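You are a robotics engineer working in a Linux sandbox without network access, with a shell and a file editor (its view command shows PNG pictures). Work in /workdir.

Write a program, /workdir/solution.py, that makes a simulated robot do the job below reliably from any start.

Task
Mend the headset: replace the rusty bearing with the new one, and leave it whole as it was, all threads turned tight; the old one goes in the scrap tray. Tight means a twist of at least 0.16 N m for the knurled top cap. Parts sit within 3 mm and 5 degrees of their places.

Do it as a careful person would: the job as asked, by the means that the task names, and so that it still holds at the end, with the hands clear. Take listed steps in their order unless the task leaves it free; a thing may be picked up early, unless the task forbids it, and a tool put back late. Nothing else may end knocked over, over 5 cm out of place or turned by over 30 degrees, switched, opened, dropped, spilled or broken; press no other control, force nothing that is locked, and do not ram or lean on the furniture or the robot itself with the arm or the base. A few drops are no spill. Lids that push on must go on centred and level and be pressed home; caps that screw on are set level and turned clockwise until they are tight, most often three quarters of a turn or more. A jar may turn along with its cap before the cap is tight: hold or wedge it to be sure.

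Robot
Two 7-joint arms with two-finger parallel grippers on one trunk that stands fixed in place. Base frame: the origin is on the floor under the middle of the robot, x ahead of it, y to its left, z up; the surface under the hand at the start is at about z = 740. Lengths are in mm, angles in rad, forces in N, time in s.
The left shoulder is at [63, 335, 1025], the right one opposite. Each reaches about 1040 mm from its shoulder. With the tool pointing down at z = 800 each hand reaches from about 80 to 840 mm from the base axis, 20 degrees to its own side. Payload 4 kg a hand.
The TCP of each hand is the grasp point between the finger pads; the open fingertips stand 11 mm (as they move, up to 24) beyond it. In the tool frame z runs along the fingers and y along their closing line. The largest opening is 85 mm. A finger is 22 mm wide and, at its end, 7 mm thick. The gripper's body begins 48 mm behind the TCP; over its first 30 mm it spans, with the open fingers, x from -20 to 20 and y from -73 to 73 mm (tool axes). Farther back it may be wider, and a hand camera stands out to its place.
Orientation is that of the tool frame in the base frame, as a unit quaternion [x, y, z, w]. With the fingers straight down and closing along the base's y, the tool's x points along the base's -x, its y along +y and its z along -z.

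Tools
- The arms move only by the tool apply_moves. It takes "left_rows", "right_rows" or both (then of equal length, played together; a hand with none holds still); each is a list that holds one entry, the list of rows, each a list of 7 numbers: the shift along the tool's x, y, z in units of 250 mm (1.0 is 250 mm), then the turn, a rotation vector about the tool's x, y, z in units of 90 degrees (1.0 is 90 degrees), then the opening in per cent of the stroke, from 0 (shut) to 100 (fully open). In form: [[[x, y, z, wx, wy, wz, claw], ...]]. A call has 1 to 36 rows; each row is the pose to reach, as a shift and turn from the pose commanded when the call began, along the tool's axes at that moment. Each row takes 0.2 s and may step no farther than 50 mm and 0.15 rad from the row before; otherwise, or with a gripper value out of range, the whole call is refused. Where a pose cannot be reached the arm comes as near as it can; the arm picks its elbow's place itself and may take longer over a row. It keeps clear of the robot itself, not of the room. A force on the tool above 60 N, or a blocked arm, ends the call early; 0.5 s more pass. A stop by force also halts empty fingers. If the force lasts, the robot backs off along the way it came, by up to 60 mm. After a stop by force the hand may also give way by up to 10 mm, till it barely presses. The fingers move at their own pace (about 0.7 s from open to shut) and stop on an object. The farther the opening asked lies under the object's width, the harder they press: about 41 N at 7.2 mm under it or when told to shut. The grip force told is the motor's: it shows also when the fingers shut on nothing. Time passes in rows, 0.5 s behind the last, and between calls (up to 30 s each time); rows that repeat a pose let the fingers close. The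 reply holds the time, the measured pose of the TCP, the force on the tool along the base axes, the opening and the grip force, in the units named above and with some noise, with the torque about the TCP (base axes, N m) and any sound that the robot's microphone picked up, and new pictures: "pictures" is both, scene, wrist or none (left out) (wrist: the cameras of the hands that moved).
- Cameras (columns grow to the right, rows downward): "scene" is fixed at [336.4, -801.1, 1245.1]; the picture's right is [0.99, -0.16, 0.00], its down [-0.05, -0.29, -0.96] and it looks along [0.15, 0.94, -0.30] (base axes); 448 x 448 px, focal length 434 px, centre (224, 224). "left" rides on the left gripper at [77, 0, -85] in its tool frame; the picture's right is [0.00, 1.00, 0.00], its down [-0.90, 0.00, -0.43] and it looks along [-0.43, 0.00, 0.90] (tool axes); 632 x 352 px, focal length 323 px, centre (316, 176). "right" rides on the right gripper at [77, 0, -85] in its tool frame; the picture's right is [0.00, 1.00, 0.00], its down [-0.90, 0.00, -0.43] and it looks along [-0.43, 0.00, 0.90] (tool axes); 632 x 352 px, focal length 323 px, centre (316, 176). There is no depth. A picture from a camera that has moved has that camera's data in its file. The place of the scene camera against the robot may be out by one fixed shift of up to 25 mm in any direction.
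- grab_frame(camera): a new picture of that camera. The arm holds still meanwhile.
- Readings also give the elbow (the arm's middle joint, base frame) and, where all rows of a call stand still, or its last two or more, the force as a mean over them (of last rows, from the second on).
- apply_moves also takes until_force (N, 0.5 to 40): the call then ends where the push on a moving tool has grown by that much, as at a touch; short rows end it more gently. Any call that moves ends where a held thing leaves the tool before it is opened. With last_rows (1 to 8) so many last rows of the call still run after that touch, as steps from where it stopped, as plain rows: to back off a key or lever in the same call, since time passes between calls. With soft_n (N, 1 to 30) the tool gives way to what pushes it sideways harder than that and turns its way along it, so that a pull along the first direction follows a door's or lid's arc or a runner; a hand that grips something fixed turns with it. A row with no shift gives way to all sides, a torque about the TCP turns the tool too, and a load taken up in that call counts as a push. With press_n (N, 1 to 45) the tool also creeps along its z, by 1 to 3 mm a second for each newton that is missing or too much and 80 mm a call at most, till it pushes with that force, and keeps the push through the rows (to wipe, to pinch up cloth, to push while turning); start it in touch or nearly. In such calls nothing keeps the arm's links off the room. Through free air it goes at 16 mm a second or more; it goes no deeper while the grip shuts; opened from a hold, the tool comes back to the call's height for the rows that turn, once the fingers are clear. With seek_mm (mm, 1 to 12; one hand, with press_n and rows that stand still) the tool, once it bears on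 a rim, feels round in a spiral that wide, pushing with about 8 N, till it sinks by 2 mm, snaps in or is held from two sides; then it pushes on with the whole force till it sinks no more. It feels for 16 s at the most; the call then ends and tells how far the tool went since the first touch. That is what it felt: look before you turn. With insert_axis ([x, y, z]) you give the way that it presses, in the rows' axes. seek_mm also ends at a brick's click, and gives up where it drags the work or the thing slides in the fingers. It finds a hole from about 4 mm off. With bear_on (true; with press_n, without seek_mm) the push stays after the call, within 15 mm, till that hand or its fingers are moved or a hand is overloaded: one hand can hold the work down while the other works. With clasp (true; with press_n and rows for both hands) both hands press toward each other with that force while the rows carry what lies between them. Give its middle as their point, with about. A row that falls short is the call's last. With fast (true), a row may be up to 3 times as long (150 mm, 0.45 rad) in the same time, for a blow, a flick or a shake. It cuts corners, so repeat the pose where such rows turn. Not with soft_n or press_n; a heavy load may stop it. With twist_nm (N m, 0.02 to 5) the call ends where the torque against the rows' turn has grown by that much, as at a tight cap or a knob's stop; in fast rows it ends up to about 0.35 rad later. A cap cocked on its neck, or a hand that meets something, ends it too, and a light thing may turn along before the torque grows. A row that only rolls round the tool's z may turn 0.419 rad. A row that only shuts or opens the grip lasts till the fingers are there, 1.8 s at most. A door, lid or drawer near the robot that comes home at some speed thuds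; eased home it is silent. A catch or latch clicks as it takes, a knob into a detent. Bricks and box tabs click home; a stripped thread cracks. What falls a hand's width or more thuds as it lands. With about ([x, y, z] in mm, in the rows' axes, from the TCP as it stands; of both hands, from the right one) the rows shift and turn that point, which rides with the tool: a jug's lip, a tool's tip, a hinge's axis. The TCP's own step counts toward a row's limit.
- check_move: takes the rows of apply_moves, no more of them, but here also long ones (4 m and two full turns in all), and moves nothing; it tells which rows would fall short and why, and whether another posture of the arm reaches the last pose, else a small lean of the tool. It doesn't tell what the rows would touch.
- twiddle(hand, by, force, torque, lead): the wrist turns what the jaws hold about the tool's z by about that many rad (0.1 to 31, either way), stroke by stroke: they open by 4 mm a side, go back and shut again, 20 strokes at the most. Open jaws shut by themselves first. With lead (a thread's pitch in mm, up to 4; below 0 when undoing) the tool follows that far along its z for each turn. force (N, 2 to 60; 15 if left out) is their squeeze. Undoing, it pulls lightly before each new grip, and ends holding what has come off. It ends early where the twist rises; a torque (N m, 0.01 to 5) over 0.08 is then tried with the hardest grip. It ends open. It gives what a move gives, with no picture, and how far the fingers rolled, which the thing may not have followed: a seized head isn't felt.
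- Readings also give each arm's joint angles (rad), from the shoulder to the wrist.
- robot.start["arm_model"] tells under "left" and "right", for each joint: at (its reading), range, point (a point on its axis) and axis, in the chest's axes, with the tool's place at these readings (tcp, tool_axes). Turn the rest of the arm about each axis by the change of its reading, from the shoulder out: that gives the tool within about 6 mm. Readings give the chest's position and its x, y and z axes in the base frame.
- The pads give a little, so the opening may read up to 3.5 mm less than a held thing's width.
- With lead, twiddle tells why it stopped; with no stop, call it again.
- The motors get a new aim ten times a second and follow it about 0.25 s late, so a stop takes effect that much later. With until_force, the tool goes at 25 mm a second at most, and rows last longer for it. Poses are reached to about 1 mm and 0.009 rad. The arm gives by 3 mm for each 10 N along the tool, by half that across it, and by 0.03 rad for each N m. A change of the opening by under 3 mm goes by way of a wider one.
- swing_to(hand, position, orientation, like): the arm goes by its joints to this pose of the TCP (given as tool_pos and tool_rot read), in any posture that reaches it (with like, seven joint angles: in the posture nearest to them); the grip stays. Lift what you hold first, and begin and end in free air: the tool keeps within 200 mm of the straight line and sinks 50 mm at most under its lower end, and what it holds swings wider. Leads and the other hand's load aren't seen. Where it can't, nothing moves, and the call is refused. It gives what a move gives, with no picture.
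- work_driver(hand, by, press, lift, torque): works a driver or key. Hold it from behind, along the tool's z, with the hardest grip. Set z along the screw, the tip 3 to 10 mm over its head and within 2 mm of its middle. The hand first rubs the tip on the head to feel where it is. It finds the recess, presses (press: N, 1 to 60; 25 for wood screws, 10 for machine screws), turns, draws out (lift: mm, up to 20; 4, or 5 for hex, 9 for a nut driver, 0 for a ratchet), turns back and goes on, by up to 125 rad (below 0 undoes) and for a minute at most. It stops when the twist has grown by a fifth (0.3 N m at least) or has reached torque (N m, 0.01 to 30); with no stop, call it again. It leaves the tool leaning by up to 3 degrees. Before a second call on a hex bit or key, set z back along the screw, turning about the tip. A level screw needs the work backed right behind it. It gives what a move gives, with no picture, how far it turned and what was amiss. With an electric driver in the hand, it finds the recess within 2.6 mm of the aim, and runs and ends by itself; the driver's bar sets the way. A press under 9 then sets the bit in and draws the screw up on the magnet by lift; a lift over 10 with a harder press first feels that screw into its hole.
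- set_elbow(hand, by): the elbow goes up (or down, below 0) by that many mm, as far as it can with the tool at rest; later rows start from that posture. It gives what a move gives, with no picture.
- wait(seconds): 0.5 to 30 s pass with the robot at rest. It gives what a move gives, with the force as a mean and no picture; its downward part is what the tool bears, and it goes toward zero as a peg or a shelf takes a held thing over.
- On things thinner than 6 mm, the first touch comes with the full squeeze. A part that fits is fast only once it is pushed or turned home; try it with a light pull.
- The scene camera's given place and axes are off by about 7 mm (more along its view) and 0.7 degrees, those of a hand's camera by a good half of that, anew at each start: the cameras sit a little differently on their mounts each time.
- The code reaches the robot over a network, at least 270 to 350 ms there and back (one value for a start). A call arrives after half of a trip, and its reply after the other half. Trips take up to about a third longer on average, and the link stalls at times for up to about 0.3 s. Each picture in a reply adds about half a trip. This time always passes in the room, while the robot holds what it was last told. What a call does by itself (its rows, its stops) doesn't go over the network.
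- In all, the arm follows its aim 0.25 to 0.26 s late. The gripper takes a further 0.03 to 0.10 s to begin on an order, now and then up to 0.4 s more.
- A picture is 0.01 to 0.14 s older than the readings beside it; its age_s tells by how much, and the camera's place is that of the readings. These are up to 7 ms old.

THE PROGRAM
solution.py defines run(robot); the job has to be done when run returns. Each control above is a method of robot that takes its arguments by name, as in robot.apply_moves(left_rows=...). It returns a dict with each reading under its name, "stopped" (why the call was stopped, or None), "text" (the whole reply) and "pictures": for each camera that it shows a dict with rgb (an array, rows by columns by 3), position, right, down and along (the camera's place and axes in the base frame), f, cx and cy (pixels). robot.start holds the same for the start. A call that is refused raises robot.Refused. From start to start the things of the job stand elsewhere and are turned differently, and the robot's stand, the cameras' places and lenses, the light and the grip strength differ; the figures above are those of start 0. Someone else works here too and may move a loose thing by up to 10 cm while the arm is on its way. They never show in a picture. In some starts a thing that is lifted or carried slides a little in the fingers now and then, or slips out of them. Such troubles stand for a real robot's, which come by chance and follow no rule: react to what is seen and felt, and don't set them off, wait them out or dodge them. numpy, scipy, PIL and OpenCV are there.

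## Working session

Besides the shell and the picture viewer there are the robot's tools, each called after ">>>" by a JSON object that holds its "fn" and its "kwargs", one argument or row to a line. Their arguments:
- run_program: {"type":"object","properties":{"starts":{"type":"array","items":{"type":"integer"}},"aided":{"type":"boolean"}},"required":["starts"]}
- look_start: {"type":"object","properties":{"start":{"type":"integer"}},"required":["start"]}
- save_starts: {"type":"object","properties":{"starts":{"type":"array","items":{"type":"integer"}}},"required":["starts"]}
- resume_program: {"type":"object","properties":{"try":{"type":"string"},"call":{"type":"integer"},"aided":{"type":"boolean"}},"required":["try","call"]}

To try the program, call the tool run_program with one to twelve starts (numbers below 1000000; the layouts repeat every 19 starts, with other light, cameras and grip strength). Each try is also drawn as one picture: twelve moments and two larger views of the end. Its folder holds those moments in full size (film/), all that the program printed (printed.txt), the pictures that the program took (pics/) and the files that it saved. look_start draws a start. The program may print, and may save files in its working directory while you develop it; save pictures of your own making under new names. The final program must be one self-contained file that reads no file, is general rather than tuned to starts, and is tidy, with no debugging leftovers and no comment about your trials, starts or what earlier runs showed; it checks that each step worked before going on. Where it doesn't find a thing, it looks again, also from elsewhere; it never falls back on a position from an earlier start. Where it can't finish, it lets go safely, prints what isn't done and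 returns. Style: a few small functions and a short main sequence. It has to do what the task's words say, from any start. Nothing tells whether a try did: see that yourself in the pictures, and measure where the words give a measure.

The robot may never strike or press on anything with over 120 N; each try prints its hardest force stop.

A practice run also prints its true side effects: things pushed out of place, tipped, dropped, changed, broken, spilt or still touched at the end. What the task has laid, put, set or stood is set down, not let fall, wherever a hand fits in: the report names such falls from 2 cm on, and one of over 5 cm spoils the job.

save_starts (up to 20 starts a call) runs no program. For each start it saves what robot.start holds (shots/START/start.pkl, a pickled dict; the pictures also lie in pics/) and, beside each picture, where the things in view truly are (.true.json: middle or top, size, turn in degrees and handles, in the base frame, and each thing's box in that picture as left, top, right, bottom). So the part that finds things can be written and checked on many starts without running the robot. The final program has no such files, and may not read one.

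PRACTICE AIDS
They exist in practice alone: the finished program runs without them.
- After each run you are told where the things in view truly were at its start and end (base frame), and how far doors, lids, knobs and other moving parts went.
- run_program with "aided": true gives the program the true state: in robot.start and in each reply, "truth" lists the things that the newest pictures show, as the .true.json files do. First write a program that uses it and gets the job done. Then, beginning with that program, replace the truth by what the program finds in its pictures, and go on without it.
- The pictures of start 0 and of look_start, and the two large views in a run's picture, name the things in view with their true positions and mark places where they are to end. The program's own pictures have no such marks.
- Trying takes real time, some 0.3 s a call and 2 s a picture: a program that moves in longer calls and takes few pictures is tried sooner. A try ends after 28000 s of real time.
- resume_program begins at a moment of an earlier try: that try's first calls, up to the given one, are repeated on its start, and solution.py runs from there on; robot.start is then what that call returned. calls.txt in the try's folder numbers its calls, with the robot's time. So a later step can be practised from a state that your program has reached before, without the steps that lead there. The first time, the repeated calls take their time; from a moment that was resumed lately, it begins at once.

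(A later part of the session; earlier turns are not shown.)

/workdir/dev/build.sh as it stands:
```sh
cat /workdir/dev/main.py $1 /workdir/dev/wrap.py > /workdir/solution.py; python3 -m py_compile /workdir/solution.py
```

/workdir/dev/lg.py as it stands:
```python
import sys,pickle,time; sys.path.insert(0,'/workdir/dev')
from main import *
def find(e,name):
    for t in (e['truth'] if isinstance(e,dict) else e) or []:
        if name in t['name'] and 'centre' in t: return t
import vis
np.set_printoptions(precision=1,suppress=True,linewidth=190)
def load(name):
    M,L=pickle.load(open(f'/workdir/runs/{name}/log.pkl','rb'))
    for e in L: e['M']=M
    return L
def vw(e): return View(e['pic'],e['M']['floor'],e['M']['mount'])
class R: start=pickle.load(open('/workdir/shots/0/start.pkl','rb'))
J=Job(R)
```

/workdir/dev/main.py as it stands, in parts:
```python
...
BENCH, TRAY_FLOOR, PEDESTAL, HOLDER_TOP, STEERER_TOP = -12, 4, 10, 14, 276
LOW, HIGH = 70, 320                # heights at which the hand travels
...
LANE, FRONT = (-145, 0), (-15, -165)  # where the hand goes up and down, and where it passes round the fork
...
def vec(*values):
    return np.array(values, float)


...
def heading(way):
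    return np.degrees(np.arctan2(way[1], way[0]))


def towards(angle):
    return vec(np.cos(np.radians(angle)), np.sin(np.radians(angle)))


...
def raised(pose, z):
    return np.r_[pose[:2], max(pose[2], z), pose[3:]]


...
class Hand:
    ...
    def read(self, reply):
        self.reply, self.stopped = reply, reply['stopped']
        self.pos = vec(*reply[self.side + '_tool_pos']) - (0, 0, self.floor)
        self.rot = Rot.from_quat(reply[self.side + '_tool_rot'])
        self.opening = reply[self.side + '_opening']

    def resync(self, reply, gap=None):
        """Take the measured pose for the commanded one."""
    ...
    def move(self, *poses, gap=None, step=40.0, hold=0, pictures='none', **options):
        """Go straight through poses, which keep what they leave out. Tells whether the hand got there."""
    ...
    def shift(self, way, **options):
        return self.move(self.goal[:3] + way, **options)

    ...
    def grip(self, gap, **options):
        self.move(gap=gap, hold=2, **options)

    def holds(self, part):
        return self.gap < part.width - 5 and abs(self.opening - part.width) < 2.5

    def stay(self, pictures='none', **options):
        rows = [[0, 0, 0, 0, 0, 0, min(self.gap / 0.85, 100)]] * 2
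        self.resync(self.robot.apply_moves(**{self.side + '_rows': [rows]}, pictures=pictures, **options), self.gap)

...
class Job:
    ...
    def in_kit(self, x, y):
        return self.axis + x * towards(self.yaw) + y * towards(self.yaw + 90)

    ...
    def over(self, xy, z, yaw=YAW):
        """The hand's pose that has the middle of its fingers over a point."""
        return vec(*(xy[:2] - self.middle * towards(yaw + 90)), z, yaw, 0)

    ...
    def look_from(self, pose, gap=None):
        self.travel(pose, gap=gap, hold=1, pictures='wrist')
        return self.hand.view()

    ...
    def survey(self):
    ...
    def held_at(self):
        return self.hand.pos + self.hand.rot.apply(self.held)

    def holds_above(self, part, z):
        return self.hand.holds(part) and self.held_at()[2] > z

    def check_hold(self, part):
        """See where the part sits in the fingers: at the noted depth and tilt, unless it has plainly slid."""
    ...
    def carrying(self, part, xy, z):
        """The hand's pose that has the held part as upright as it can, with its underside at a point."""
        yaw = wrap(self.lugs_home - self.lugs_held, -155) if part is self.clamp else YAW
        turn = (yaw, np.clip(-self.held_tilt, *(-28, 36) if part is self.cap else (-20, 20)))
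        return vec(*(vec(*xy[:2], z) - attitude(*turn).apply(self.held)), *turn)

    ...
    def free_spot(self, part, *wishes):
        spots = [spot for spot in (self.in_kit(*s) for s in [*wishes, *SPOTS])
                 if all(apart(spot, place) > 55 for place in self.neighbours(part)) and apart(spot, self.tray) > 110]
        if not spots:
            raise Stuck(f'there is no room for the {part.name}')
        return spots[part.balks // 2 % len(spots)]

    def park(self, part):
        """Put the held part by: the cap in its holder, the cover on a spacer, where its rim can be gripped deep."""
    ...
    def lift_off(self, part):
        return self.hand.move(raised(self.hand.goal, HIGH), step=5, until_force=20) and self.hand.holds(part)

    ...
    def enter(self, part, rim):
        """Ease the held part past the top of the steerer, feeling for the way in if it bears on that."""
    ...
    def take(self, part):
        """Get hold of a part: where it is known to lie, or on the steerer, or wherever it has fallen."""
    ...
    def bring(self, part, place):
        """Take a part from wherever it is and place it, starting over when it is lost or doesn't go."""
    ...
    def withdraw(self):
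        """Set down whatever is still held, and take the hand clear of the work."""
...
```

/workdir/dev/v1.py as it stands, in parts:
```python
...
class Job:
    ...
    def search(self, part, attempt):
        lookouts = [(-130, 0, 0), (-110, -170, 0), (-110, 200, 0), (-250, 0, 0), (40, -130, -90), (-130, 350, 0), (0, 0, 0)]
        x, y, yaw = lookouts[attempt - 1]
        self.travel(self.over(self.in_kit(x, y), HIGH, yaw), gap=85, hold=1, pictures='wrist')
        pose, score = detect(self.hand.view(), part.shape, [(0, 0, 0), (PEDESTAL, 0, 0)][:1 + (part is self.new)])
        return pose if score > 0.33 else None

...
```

```bash
cd /workdir; grep -n "bring(compression ring,put_on" -A75 runs/036_start128/trace.txt | sed 's/j1 [-0-9.]*//' | cut -c1-200
```

```text
252:> bring(compression ring,put_on)
253- > pick_up(compression ring)
254-  > locate(compression ring)
255-   #125 t493.5    [523.4, -247.3, 73.3] [-20.0, -0.0] F 0.9  op 49.2    PIC35
256-   < confirm = True
257-     pose [522.2, -245.6, 0.0, 0.0, 0.0] flipped False TRUE None
258-  < locate = True
259-  #126 t495.1    [522.8, -246.3, 72.5] [-20.0, -0.0] F 1.3  op 49.2    
260-  #127 t498.1   until_f=8 [522.1, -245.2, 22.7] [-20.0, -0.0] F 0.4  op 49.2    
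261-  #128 t499.9    [522.2, -245.3, 23.1] [-20.0, -0.0] F 0.3  op 35.7    
262-  #129 t501.5    [522.1, -245.5, 73.6] [-20.0, -0.0] F 1.0  op 35.7    
263- < pick_up = True
264- > put_on(compression ring)
265-  #130 t506.1    [599.8, -40.8, 320.1] [-19.8, -0.1] F 1.2  op 35.7    PIC36
266-    held [-0.8, -0.4, 23.0] tilt 0.00
267-  > enter(compression ring,276)
268-   #131 t512.8   until_f=4 [600.7, -38.6, 297.3] [-19.9, -0.4] F 0.7  op 35.7  row 11 : TOUCH  
269-   #132 t514.4   until_f=4 [600.8, -39.2, 296.7] [-20.1, -0.3] F 2.5  op 35.7  row 4 : TOUCH  
270-   #133 t531.9   press_n=8 seek_mm=2.5 [600.0, -39.8, 290.6] [-20.3, -0.1] F 7.5  op 34.9   ['the right tool went since the first touch: [-0.2, -0.4, -5.5]'] 
271-  < enter = True
272-  #134 t535.2   until_f=9 [600.7, -39.9, 257.8] [-20.8, -0.1] F 2.0  op 34.9  row 12 : TOUCH  
273-  #135 t536.8   until_f=9 [600.5, -40.1, 257.9] [-20.5, -0.0] F 4.1  op 34.9  row 4 : TOUCH  
274-  #136 t538.5   until_f=9 [600.6, -40.1, 257.9] [-19.9, 0.3] F 3.3  op 34.9  row 4 : TOUCH  
275-  #137 t542.0   until_f=20 [600.0, -42.1, 320.6] [-19.9, 0.2] F 0.5  op 29.5    
276- < put_on = False
277- > feel_top(compression ring)
278-  #138 t543.3    [600.5, -40.4, 321.4] [-20.0, -0.5] F 1.0  op 31.9    PIC37
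279-  #139 t548.3   until_f=5 [601.9, -39.5, 261.8] [-20.0, -0.1] F 1.8  op 31.9  row 18 : TOUCH  
280-  #140 t549.5    [601.4, -41.5, 266.0] [-20.0, -0.1] F 0.7  op 31.9    
281-  #141 t551.2   until_f=5 [601.1, -39.9, 261.9] [-20.0, -0.1] F 2.8  op 31.9  row 4 : TOUCH  
282- < feel_top = 238.58
283- > take_off(compression ring,238.58)
284-  > straddle(compression ring,233.98)
285-   #142 t552.7    [601.0, -40.1, 263.7] [-20.0, -0.1] F 0.8  op 50.2    
286-   #143 t553.8    [601.2, -40.0, 263.6] [-20.0, 0.2] F 0.3  op 50.2    
287-   #144 t555.1   until_f=8 [600.9, -40.0, 256.4] [-20.0, 0.2] F 0.3  op 50.2   ['heard: thud'] 
288-   #145 t556.4    [601.3, -40.5, 257.3] [-20.0, 0.3] F 0.8  op 50.2    
289-  #146 t557.9    [601.3, -39.7, 256.9] [-19.9, -0.1] F 1.7  op 28.4    
290-  #147 t559.4    [601.3, -39.7, 257.0] [-19.9, -0.1] F 1.2  op 48.9    
291-  #148 t561.2    [601.1, -41.0, 320.7] [-19.9, 0.2] F 1.1  op 48.9    
292- < take_off = False
293- > feel_top(compression ring)
294-  #149 t562.6    [600.6, -39.9, 322.4] [-19.9, 0.1] F 0.3  op 32.7    PIC38
295-  #150 t568.3   until_f=5 [601.6, -39.5, 247.1] [-19.9, -0.1] F 1.0  op 32.7  row 22 : TOUCH  
296- < feel_top = 223.78
297- #151 t569.8    [601.5, -39.4, 247.1] [-19.9, -0.1] F 1.2  op 49.2    
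298- #152 t571.5    [601.9, -39.8, 320.1] [-19.9, 0.2] F 0.6  op 49.2    
299- > pick_up(compression ring)
300-  > locate(compression ring)
301-   #153 t574.2    [451.7, -40.6, 240.2] [-20.0, 0.0] F 0.6  op 85.4    PIC39
302-   #154 t581.7    [411.8, 139.5, 210.8] [-20.0, 0.0] F 0.7  op 85.4    PIC40
303-   #155 t589.5    [430.1, -210.1, 209.1] [-20.0, 0.0] F 0.2  op 85.4    PIC41
304-   #156 t596.7    [450.6, 49.8, 90.4] [-20.1, -25.2] F 0.7  op 85.4    PIC42
305-   #157 t604.3    [450.9, 240.3, 88.5] [-20.0, -25.0] F 1.1  op 85.4    PIC43
306-   #158 t616.1    [457.3, -40.3, 200.7] [-156.3, -0.2] F 1.4  op 85.4    
307-   #159 t621.9    [611.9, -170.6, 200.1] [-270.0, 0.2] F 0.8  op 85.4    PIC44
308-   #160 t631.4    [451.2, 241.1, 150.4] [-290.0, -0.0] F 0.8  op 85.4    PIC45
309-   #161 t643.6    [488.9, -90.9, 320.2] [-155.1, -9.9] F 0.6  op 85.4    
310-   #162 t648.4    [521.0, -139.8, 320.4] [-19.9, -20.2] F 1.5  op 85.4    PIC46
311-   #163 t655.5    [481.2, -189.7, 250.9] [-120.0, 0.1] F 0.4  op 85.4    PIC47
312-   #164 t663.8    [450.8, 90.6, 319.9] [-19.9, -19.9] F 0.5  op 85.4    PIC48
313-  < locate = False
314- < pick_up = False
315- > feel_top(compression ring)
316-  #165 t668.8    [601.2, -40.1, 320.5] [-20.0, 0.1] F 1.2  op 32.2    PIC49
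317-  #166 t674.6   until_f=5 [601.6, -40.7, 247.2] [-20.0, -0.1] F 1.1  op 32.2  row 22 : TOUCH  
318- < feel_top = 223.88
319- #167 t676.1    [601.6, -40.7, 247.2] [-20.0, -0.1] F 0.8  op 49.6    
320- #168 t677.8    [602.0, -41.1, 319.0] [-20.1, 0.3] F 1.4  op 49.6    
321- > pick_up(compression ring)
322-  > locate(compression ring)
323-   #169 t680.5    [450.5, -39.7, 241.0] [-20.0, 0.2] F 0.8  op 84.8    PIC50
324-   #170 t688.1    [412.6, 141.0, 210.6] [-20.0, 0.0] F 0.6  op 84.8    PIC51
325-   #171 t696.1    [432.3, -210.5, 210.4] [-20.0, 0.1] F 0.5  op 84.8    PIC52
326-   #172 t703.6    [449.9, 50.6, 89.0] [-19.7, -25.0] F 1.7  op 84.8    PIC53
327-   #173 t710.3    [451.7, 239.2, 89.2] [-20.2, -25.1] F 0.7  op 84.8    PIC54
```

View /workdir/runs/036_start128/film.png

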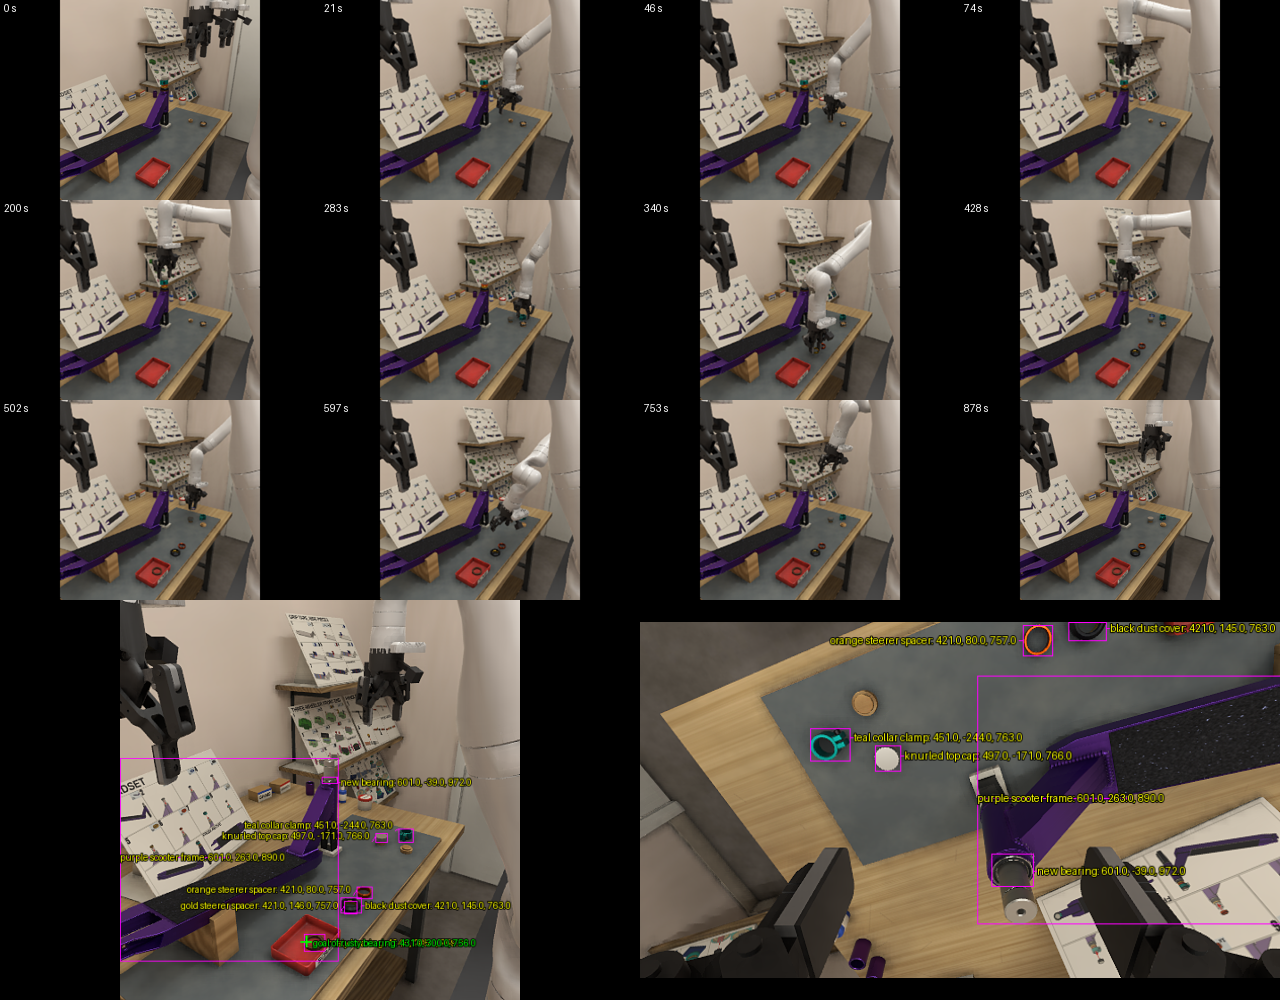

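```bash
cd /workdir && sed -n 1,40p dev/vis.py | head -40; cat > dev/t3.py <<'E'
from lg import *
from PIL import Image
L=load('036_start128')
ims=[]
for i in (36,37,38):
    im=np.asarray(L[i]['pic']['rgb'])[130:352,166:466]
    ims.append(cv2.resize(im,None,fx=2,fy=2,interpolation=cv2.INTER_CUBIC))
Image.fromarray(np.hstack(ims)).save('/tmp/a.png')
E
python3 dev/t3.py; grep -n "put_on(compression ring" -A14 runs/036_start118/trace.txt | sed 's/j1 [-0-9.]*//' | cut -c1-200 | head -50
```

```text
import itertools
import numpy as np, cv2
from scipy.spatial.transform import Rotation as Rot
from scipy.optimize import least_squares

WHOLE, NEAR, FAR = 0, 1, -1
def tube(outer, inner, height):
    return [(outer, height, WHOLE), (inner, height, WHOLE), (outer, 0, NEAR), (inner, 0, FAR)]
SHAPES = dict(
    holder=[(12, 14, WHOLE), (5, 14, WHOLE), (12, 0, NEAR)],
    steerer=[(14.3, -1, FAR), (4, 0, WHOLE)],
    orange=tube(17.5, 14.6, 10), gold=tube(17.5, 14.6, 10), blue=tube(17.5, 14.6, 5),
    clamp=tube(19, 14.6, 22), rusty=tube(20, 15, 7), new=tube(20, 15, 7),
    dust=[(22, 0, NEAR), (22, 6, FAR), (15, 11, WHOLE)],
    cap=[(17.6, 13, WHOLE), (17.6, 0, NEAR)])

class View:
    def __init__(self, picture, mount=np.zeros(6)):
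        self.picture = picture
        self.remount(mount)
        self.rgb = np.asarray(picture['rgb'], np.float32)
        self.slopes = {}
    def remount(self, mount):
        p = self.picture
        axes = np.array([p['right'], p['down'], p['along']], float).T
        self.origin = np.array(p['position'], float) + axes @ mount[:3]
        self.axes = axes @ Rot.from_rotvec(mount[3:], degrees=True).as_matrix()
    def project(self, points):
        d = (points - self.origin) @ self.axes
        return d[..., :2] / np.maximum(d[..., 2:], 1) * self.picture['f'] + [self.picture['cx'], self.picture['cy']]
    def onz(self, uv, z):
        p = self.picture
        d = self.axes @ [(uv[0]-p['cx'])/p['f'], (uv[1]-p['cy'])/p['f'], 1]
        return self.origin + d * (z - self.origin[2]) / d[2]
    def slope(self, blur):
        if blur not in self.slopes:
            soft = cv2.GaussianBlur(np.sqrt(self.rgb + 4), (0, 0), blur)
            self.slopes[blur] = [cv2.Sobel(soft, cv2.CV_32F, dx, 1 - dx) * blur / 8 for dx in (1, 0)]
        return self.slopes[blur]

275: > put_on(compression ring)
276-  #141 t505.7    [603.4, -39.3, 318.4] [-19.9, 0.1] F 0.9  op 35.5    PIC37
277-    held [0.2, -1.0, 23.2] tilt 0.00
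278-  > enter(compression ring,276)
279-   #142 t511.9   until_f=4 [600.5, -39.4, 295.4] [-20.0, 0.1] F 1.0  op 35.5  row 12 : TOUCH  
280-   #143 t513.5   until_f=4 [600.2, -39.3, 295.2] [-20.0, -0.0] F 2.9  op 35.5  row 4 : TOUCH  
281-   #144 t521.3   press_n=8 seek_mm=2.5 [598.1, -40.2, 292.2] [-20.7, -0.2] F 1.7  op 35.5  row 2 : it sank and bears again, or is held from two sides ['the right tool went since the first touch: [
282-  < enter = True
283-  #145 t522.9   until_f=9 [598.1, -39.7, 292.1] [-20.9, -0.4] F 2.7  op 35.5  row 4 : TOUCH  
284-  #146 t524.5   until_f=9 [598.1, -39.7, 292.0] [-20.6, -0.5] F 3.4  op 35.5  row 4 : TOUCH  
285-  #147 t526.0   until_f=9 [598.5, -39.5, 291.5] [-20.4, -0.1] F 3.0  op 35.5  row 4 : TOUCH  
286-  #148 t528.1   until_f=20 [597.3, -41.1, 319.6] [-20.3, -0.0] F 0.8  op 35.2    
287-  > park(compression ring)
288-   > set_down(compression ring,[520.8, -245.0],0)
289-    #149 t532.9    [520.3, -244.2, 38.4] [-19.9, 0.1] F 0.3  op 35.2    
--
312: > put_on(compression ring)
313-  #161 t555.7    [601.9, -39.9, 317.4] [-20.0, 0.0] F 0.9  op 34.7    PIC40
314-    held [-0.1, -1.0, 23.2] tilt 0.00
315-  > enter(compression ring,276)
316-   #162 t562.2   until_f=4 [600.9, -39.7, 290.3] [-20.0, 0.1] F 1.6  op 34.7    
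317-  < enter = True
318-  #163 t565.4   until_f=9 [600.8, -39.4, 246.9] [-20.0, -0.2] F 5.0  op 34.7    
319-  #164 t566.9    [601.6, -39.9, 243.3] [-20.0, -0.1] F 1.0  op 50.0    
320-  #165 t568.7    [601.4, -38.9, 320.0] [-20.0, -0.0] F 1.2  op 50.0    
321-  > feel_top(compression ring)
322-   #166 t570.4    [600.4, -40.1, 321.3] [-20.0, -0.0] F 0.4  op 32.1    PIC41
323-   #167 t575.8   until_f=5 [599.8, -39.6, 252.4] [-20.0, -0.0] F 0.7  op 32.1  row 21 : TOUCH  
324-  < feel_top = 229.28
325-  #168 t577.2    [599.7, -39.7, 251.3] [-20.0, -0.2] F 0.6  op 50.2    
326-  #169 t578.8    [601.7, -39.8, 319.7] [-20.0, -0.0] F 1.5  op 50.2    
```

View /tmp/a.png

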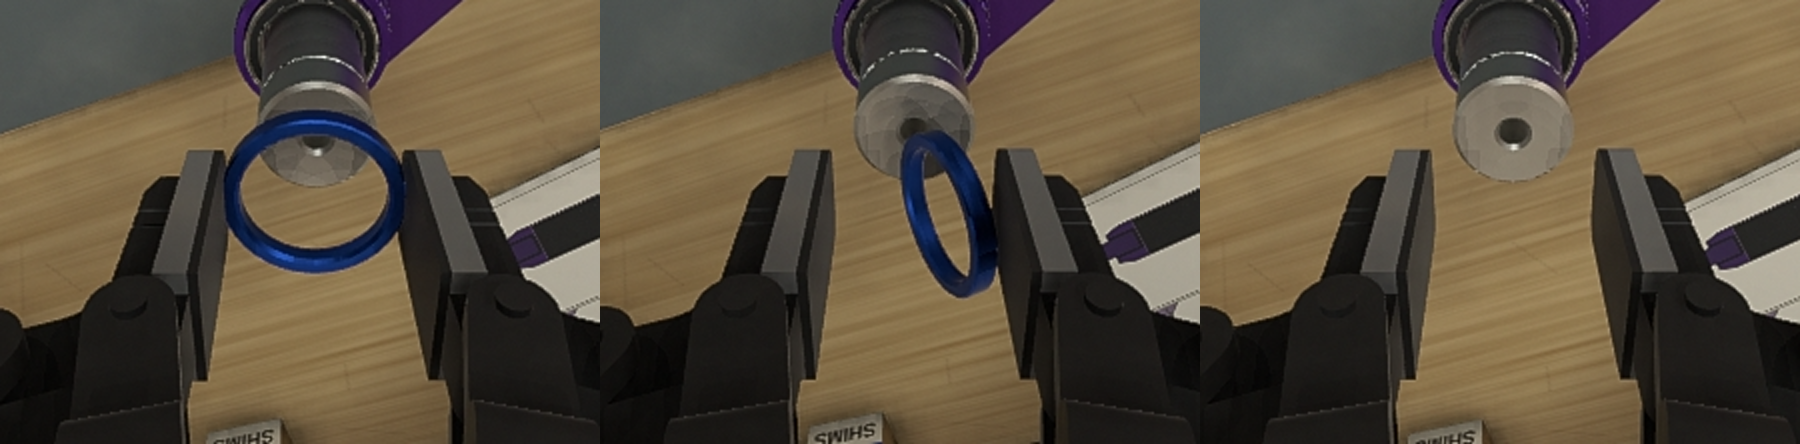

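```bash
cd /workdir && cat > dev/t4.py <<'E'
import re,glob,numpy as np,json
np.set_printoptions(precision=1,suppress=True,linewidth=190)
P=lambda s:np.array(json.loads(s))
rows=[]
for f in sorted(glob.glob('/workdir/runs/03[256]*/trace.txt')):
    T=open(f).read().split('\n')
    ax=[l for l in T if 'mount' in l and 'axis' in l]
    ax=P(re.search(r'axis (\[[^\]]*\])',ax[-1]).group(1))
    for i,l in enumerate(T):
        if '> enter(' in l and 'top cap' not in l and 'tilt 0.00' in T[i-1] or ('> enter(clamp' in l):
            held=P(re.search(r'\[[^\]]*\]',T[i-1]).group(0))
            pos,rot=[P(x) for x in re.findall(r'\[[^\]]*\]',T[i+1])[:2]]
            pos0=P(re.findall(r'\[[^\]]*\]',T[i-2])[0])
            a=np.radians(rot[0]); X=np.array([-np.cos(a),-np.sin(a)]); Y=np.array([-np.sin(a),np.cos(a)])
            lean=np.radians(rot[1])
            e=pos[:2]+held[0]*X+held[1]*Y+lean*held[2]*X-ax
            rows.append((f.split('/')[-2],l.split('(')[1][:8],'TOUCH' in T[i+1],e,pos[2]-held[2],pos0[:2]-ax))
for r in rows:
    if r[2] and r[4]>268: print(r[0],r[1],r[3],'|e| %.1f z %.1f'%(np.linalg.norm(r[3]),r[4]),'before',r[5])
t=np.array([r[3] for r in rows if r[2] and r[4]>268]); c=np.array([r[3] for r in rows if not r[2]])
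print(len(t),len(c),'touch',t.mean(0),t.std(0),'clean',c.mean(0),c.std(0))
E
python3 dev/t4.py
```

```text
032_start101 compress [0.  0.4] |e| 0.4 z 274.5 before [-0.6 -0.6]
032_start101 gold spa [ 0.5 -0.9] |e| 1.0 z 273.0 before [ 1.  -0.8]
032_start101 orange s [1.2 0.2] |e| 1.2 z 273.5 before [ 3.  -1.3]
032_start102 gold spa [ 0.4 -0.4] |e| 0.5 z 273.1 before [1.7 0. ]
032_start103 compress [0.8 0. ] |e| 0.8 z 273.1 before [-0.2 -1.6]
032_start103 orange s [0.1 0.1] |e| 0.2 z 273.0 before [-0.2 -1.9]
032_start103 clamp,27 [-0.  -0.6] |e| 0.6 z 273.1 before [-1.7 -1.4]
032_start104 gold spa [ 0.3 -0.1] |e| 0.3 z 273.4 before [-1.  -3.8]
032_start104 clamp,27 [-0.2 -0.5] |e| 0.5 z 273.4 before [2.3 2.8]
032_start105 clamp,27 [-0.  -0.9] |e| 0.9 z 273.8 before [0.1 0.8]
032_start106 dust cov [ 0.7 -1. ] |e| 1.2 z 269.9 before [2.8 1. ]
032_start106 clamp,27 [ 0.6 -0.3] |e| 0.7 z 273.7 before [ 0.4 -2.7]
032_start107 compress [0.3 0. ] |e| 0.3 z 273.2 before [-1.3  0.8]
032_start107 clamp,27 [ 0.4 -0.2] |e| 0.4 z 274.3 before [ 0.1 -0.3]
032_start109 dust cov [-0.4  0.2] |e| 0.4 z 270.9 before [1.  2.8]
032_start111 dust cov [ 0.3 -0.3] |e| 0.4 z 268.8 before [ 1.1 -1.1]
032_start111 gold spa [0.2 0.3] |e| 0.3 z 273.5 before [0.9 1.8]
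032_start111 clamp,27 [ 0.  -0.9] |e| 0.9 z 274.2 before [ 0.8 -0.2]
032_start112 compress [ 1.  -0.4] |e| 1.1 z 271.7 before [-0.9 -0.4]
035_start110 clamp,27 [ 0.1 -0.2] |e| 0.3 z 273.5 before [-0.4 -1.3]
035_start113 compress [ 0.  -0.3] |e| 0.3 z 269.8 before [0.9 0. ]
035_start113 dust cov [0.4 0.1] |e| 0.4 z 269.3 before [-2.1  0.8]
035_start113 gold spa [-0.1  0.4] |e| 0.5 z 272.7 before [-2.1  0.5]
035_start116 new bear [0.3 0.3] |e| 0.5 z 274.3 before [-2.8 -0.4]
035_start116 compress [-0.  -0.9] |e| 0.9 z 272.4 before [-0.9  1.6]
035_start116 dust cov [-0. -0.] |e| 0.0 z 269.4 before [ 0.9 -2.5]
035_start116 gold spa [ 0.5 -0.3] |e| 0.5 z 274.2 before [-2.5  2.7]
035_start117 compress [-0.1 -0.2] |e| 0.2 z 273.6 before [-0.1 -0.2]
035_start117 orange s [0.  0.7] |e| 0.7 z 274.1 before [ 1.7 -3.4]
035_start119 compress [ 0.2 -0.3] |e| 0.4 z 273.9 before [-1.9 -0.7]
035_start119 dust cov [-0.4 -1.4] |e| 1.5 z 270.8 before [ 1.3 -0.7]
035_start119 orange s [-0.5 -0.3] |e| 0.6 z 274.0 before [ 0.1 -1.2]
035_start121 clamp,27 [-0.1 -0.3] |e| 0.3 z 274.0 before [-1.   0.8]
035_start129 compress [0.3 0. ] |e| 0.3 z 273.2 before [-0.5  1.2]
035_start131 compress [ 0.6 -0.5] |e| 0.8 z 273.4 before [ 1.8 -1.1]
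035_start131 orange s [ 1.  -0.3] |e| 1.0 z 273.7 before [-2.4  2.1]
035_start131 clamp,27 [ 0.4 -0.4] |e| 0.5 z 274.4 before [-0.4  0.4]
035_start148 orange s [0.7 0.7] |e| 1.0 z 274.4 before [-1.9 -1.3]
035_start148 clamp,27 [ 0.5 -0.8] |e| 1.0 z 274.0 before [-0.3  2.6]
036_start118 compress [-1.  -0.2] |e| 1.0 z 272.2 before [2.5 0.8]
036_start118 dust cov [ 1.3 -0.7] |e| 1.5 z 269.7 before [-2.7  1.7]
036_start120 compress [ 0.  -0.3] |e| 0.3 z 272.1 before [2.8 1.2]
036_start120 orange s [-0.1 -0.4] |e| 0.4 z 268.2 before [1.1 2.1]
036_start123 gold spa [ 0.4 -0.1] |e| 0.5 z 273.7 before [ 0.9 -0.2]
036_start124 clamp,27 [ 0.3 -0.8] |e| 0.9 z 273.6 before [0.2 0.7]
036_start125 dust cov [ 0.5 -0.2] |e| 0.5 z 269.0 before [ 1.7 -0.2]
036_start125 clamp,27 [-0.1 -0.5] |e| 0.5 z 273.7 before [ 1.8 -0.9]
036_start127 orange s [-0.6 -0.2] |e| 0.6 z 273.5 before [ 1.2 -1. ]
036_start127 clamp,27 [-1.4 -0.5] |e| 1.5 z 274.2 before [ 1.3 -0.4]
036_start128 compress [0.3 0.8] |e| 0.8 z 274.3 before [-1.4 -0.7]
036_start130 compress [ 0.1 -1. ] |e| 1.0 z 272.4 before [ 1.5 -1. ]
036_start130 gold spa [ 0.3 -0.2] |e| 0.3 z 274.0 before [ 0.4 -0.7]
036_start136 compress [ 0.6 -0.5] |e| 0.8 z 269.2 before [-2.7  2.8]
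036_start136 orange s [ 0.4 -1.2] |e| 1.3 z 273.4 before [ 1.6 -0.9]
036_start136 clamp,27 [ 0.1 -0.4] |e| 0.4 z 274.2 before [ 1.7 -1.4]
036_start138 dust cov [ 0.9 -0. ] |e| 0.9 z 269.6 before [ 0.5 -0.6]
036_start140 orange s [ 0.6 -0.1] |e| 0.6 z 273.3 before [1.7 0.6]
57 152 touch [ 0.2 -0.3] [0.5 0.5] clean [ 0.2 -0.3] [0.4 0.4]
```

```bash
cd /workdir && cat > dev/ins.py <<'E'


import json as _js
RNG = np.random.default_rng()
def _down(job, part, aim, rim, inside, force, step=1.5, **o):
    return job.hand.move(job.carrying(part, aim, inside - 4), step=step, until_force=force, **o)
def strat_A(job, part, aim, rim, inside, log):
    hand = job.hand
    hand.move(job.carrying(part, aim, rim + 3), job.carrying(part, aim, inside - 4), step=(5, 1.5), until_force=4); log()
    if job.holds_above(part, inside):
        hand.shift((0, 0, -8), step=1.5, until_force=4); log()
    if job.holds_above(part, inside):
        hand.stay(press_n=8, seek_mm=2.5); log()
def strat_B(job, part, aim, rim, inside, log):
    hand = job.hand
    hand.move(job.carrying(part, aim, rim + 2), step=8)
    for k in range(8):
        if k > 1:
            hand.move(raised(hand.goal, hand.goal[2] + 2), job.carrying(part, aim + 0.8 * towards(137 * k), rim), step=5)
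        hand.move(job.carrying(part, job.held_at() if k == 1 else aim + 0.8 * towards(137 * k) * (k > 1), inside - 4), step=1.2, until_force=4, soft_n=1); log()
        hand.resync(hand.reply, hand.gap)
        if not job.holds_above(part, inside): return
def strat_C(job, part, aim, rim, inside, log):
    hand = job.hand
    for k in range(12):
        at = aim + 0.45 * np.sqrt(k) * towards(137.5 * k)
        hand.move(job.carrying(part, job.held_at(), rim + 1) if k else job.carrying(part, at, rim + 1), job.carrying(part, at, rim + 1), step=8)
        _down(job, part, at, rim, inside, 2.5, 1.2); log()
        if not job.holds_above(part, inside): return
def strat_D(job, part, aim, rim, inside, log):
    hand = job.hand
    at = aim
    for k in range(8):
        hand.move(job.carrying(part, job.held_at(), rim + 1) if k else job.carrying(part, at, rim + 1), job.carrying(part, at, rim + 1), step=8, hold=3)
        F0, T0 = vec(*hand.reply['right_ft_force']), vec(*hand.reply['right_ft_torque'])
        _down(job, part, at, rim, inside, 2.5, 1.2); log()
        if not job.holds_above(part, inside): return
        hand.resync(job.robot.apply_moves(right_rows=[[[0, 0, 0, 0, 0, 0, hand.gap / .85]] * 6], press_n=4, pictures='none'), hand.gap)
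        F, T = vec(*hand.reply['right_ft_force']) - F0, vec(*hand.reply['right_ft_torque']) - T0
        Tc = T - np.cross((job.held_at() - hand.pos) / 1000, F)
        log(F=np.round(F, 1).tolist(), T=np.round(T, 3).tolist(), side=round(heading((-Tc[1], Tc[0]))))
        if not job.holds_above(part, inside): return
        at = job.held_at()[:2] + 0.7 * towards(heading((-Tc[1], Tc[0])))
def trials(job, part, count, out):
    hand, rim = job.hand, STEERER_TOP
    inside = rim - 5 - 3 * (part is job.cover)
    names = list(RNG.permutation(list('ABCD')))
    for n in range(count):
        for _ in range(8):
            if hand.holds(part) or job.take(part):
                job.look_from(raised(job.carrying(part, job.axis, rim + 15), HIGH))
                if hand.holds(part):
                    job.check_hold(part)
                    if abs(job.held_tilt) <= 5 and job.held[2] > (19 if part is job.ring else 12): break
                    job.park(part)
        else: return
        name = names[n % 4]; err = (0.7, 1.2)[n // 4 % 2] * towards(RNG.uniform(0, 360)); held0 = job.held.copy()
        steps = []; t0 = hand.reply['t']
        def log(**k): steps.append(dict(p=np.round(job.held_at() - np.r_[job.axis, 0], 1).tolist(), s=bool(hand.stopped), **k))
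        globals()['strat_' + name](job, part, job.axis + err, rim, inside, log)
        entered = hand.holds(part) and job.held_at()[2] < inside; t1 = hand.reply['t']
        soft = dict(soft_n=1) if name == 'B' else {}
        for _ in range(2):
            if entered and job.holds_above(part, 256):
                hand.move(job.carrying(part, job.held_at(), 252), step=4, until_force=9, **soft); hand.resync(hand.reply, hand.gap)
        deep = np.round(job.held_at() - np.r_[job.axis, 0], 1).tolist()
        job.lift_off(part)
        if hand.holds(part):
            hand.move(raised(hand.goal, HIGH), hold=1, pictures='wrist'); job.check_hold(part)
        print(_js.dumps(dict(part=part.name, name=str(name), err=np.round(err, 1).tolist(), steps=steps, entered=bool(entered), deep=deep, dt=round(t1 - t0, 1), holds=bool(hand.holds(part)), op=hand.opening, tilt=round(float(job.held_tilt), 1), slide=np.round(job.held - held0, 1).tolist(), t=t1)), file=out, flush=True)
        if not hand.holds(part) and hand.opening > part.width - 9:
            hand.move(job.over(job.in_kit(*LANE), HIGH), job.over(job.free_spot(part), 45)); hand.grip(60); hand.shift((0, 0, 50))
def run(robot):
    job = Job(robot); out = open('ins.txt', 'w')
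    job.survey()
    for part in [job.cap, job.clamp, job.orange, job.gold]: job.bring(part, job.park)
    job.bring(job.cover, job.park)
    trials(job, job.ring, 24, out)
    job.bring(job.ring, job.park)
    trials(job, job.cover, 16, out)
    job.withdraw()
E
sh dev/build.sh dev/ins.py
```

```text
(no output)
```

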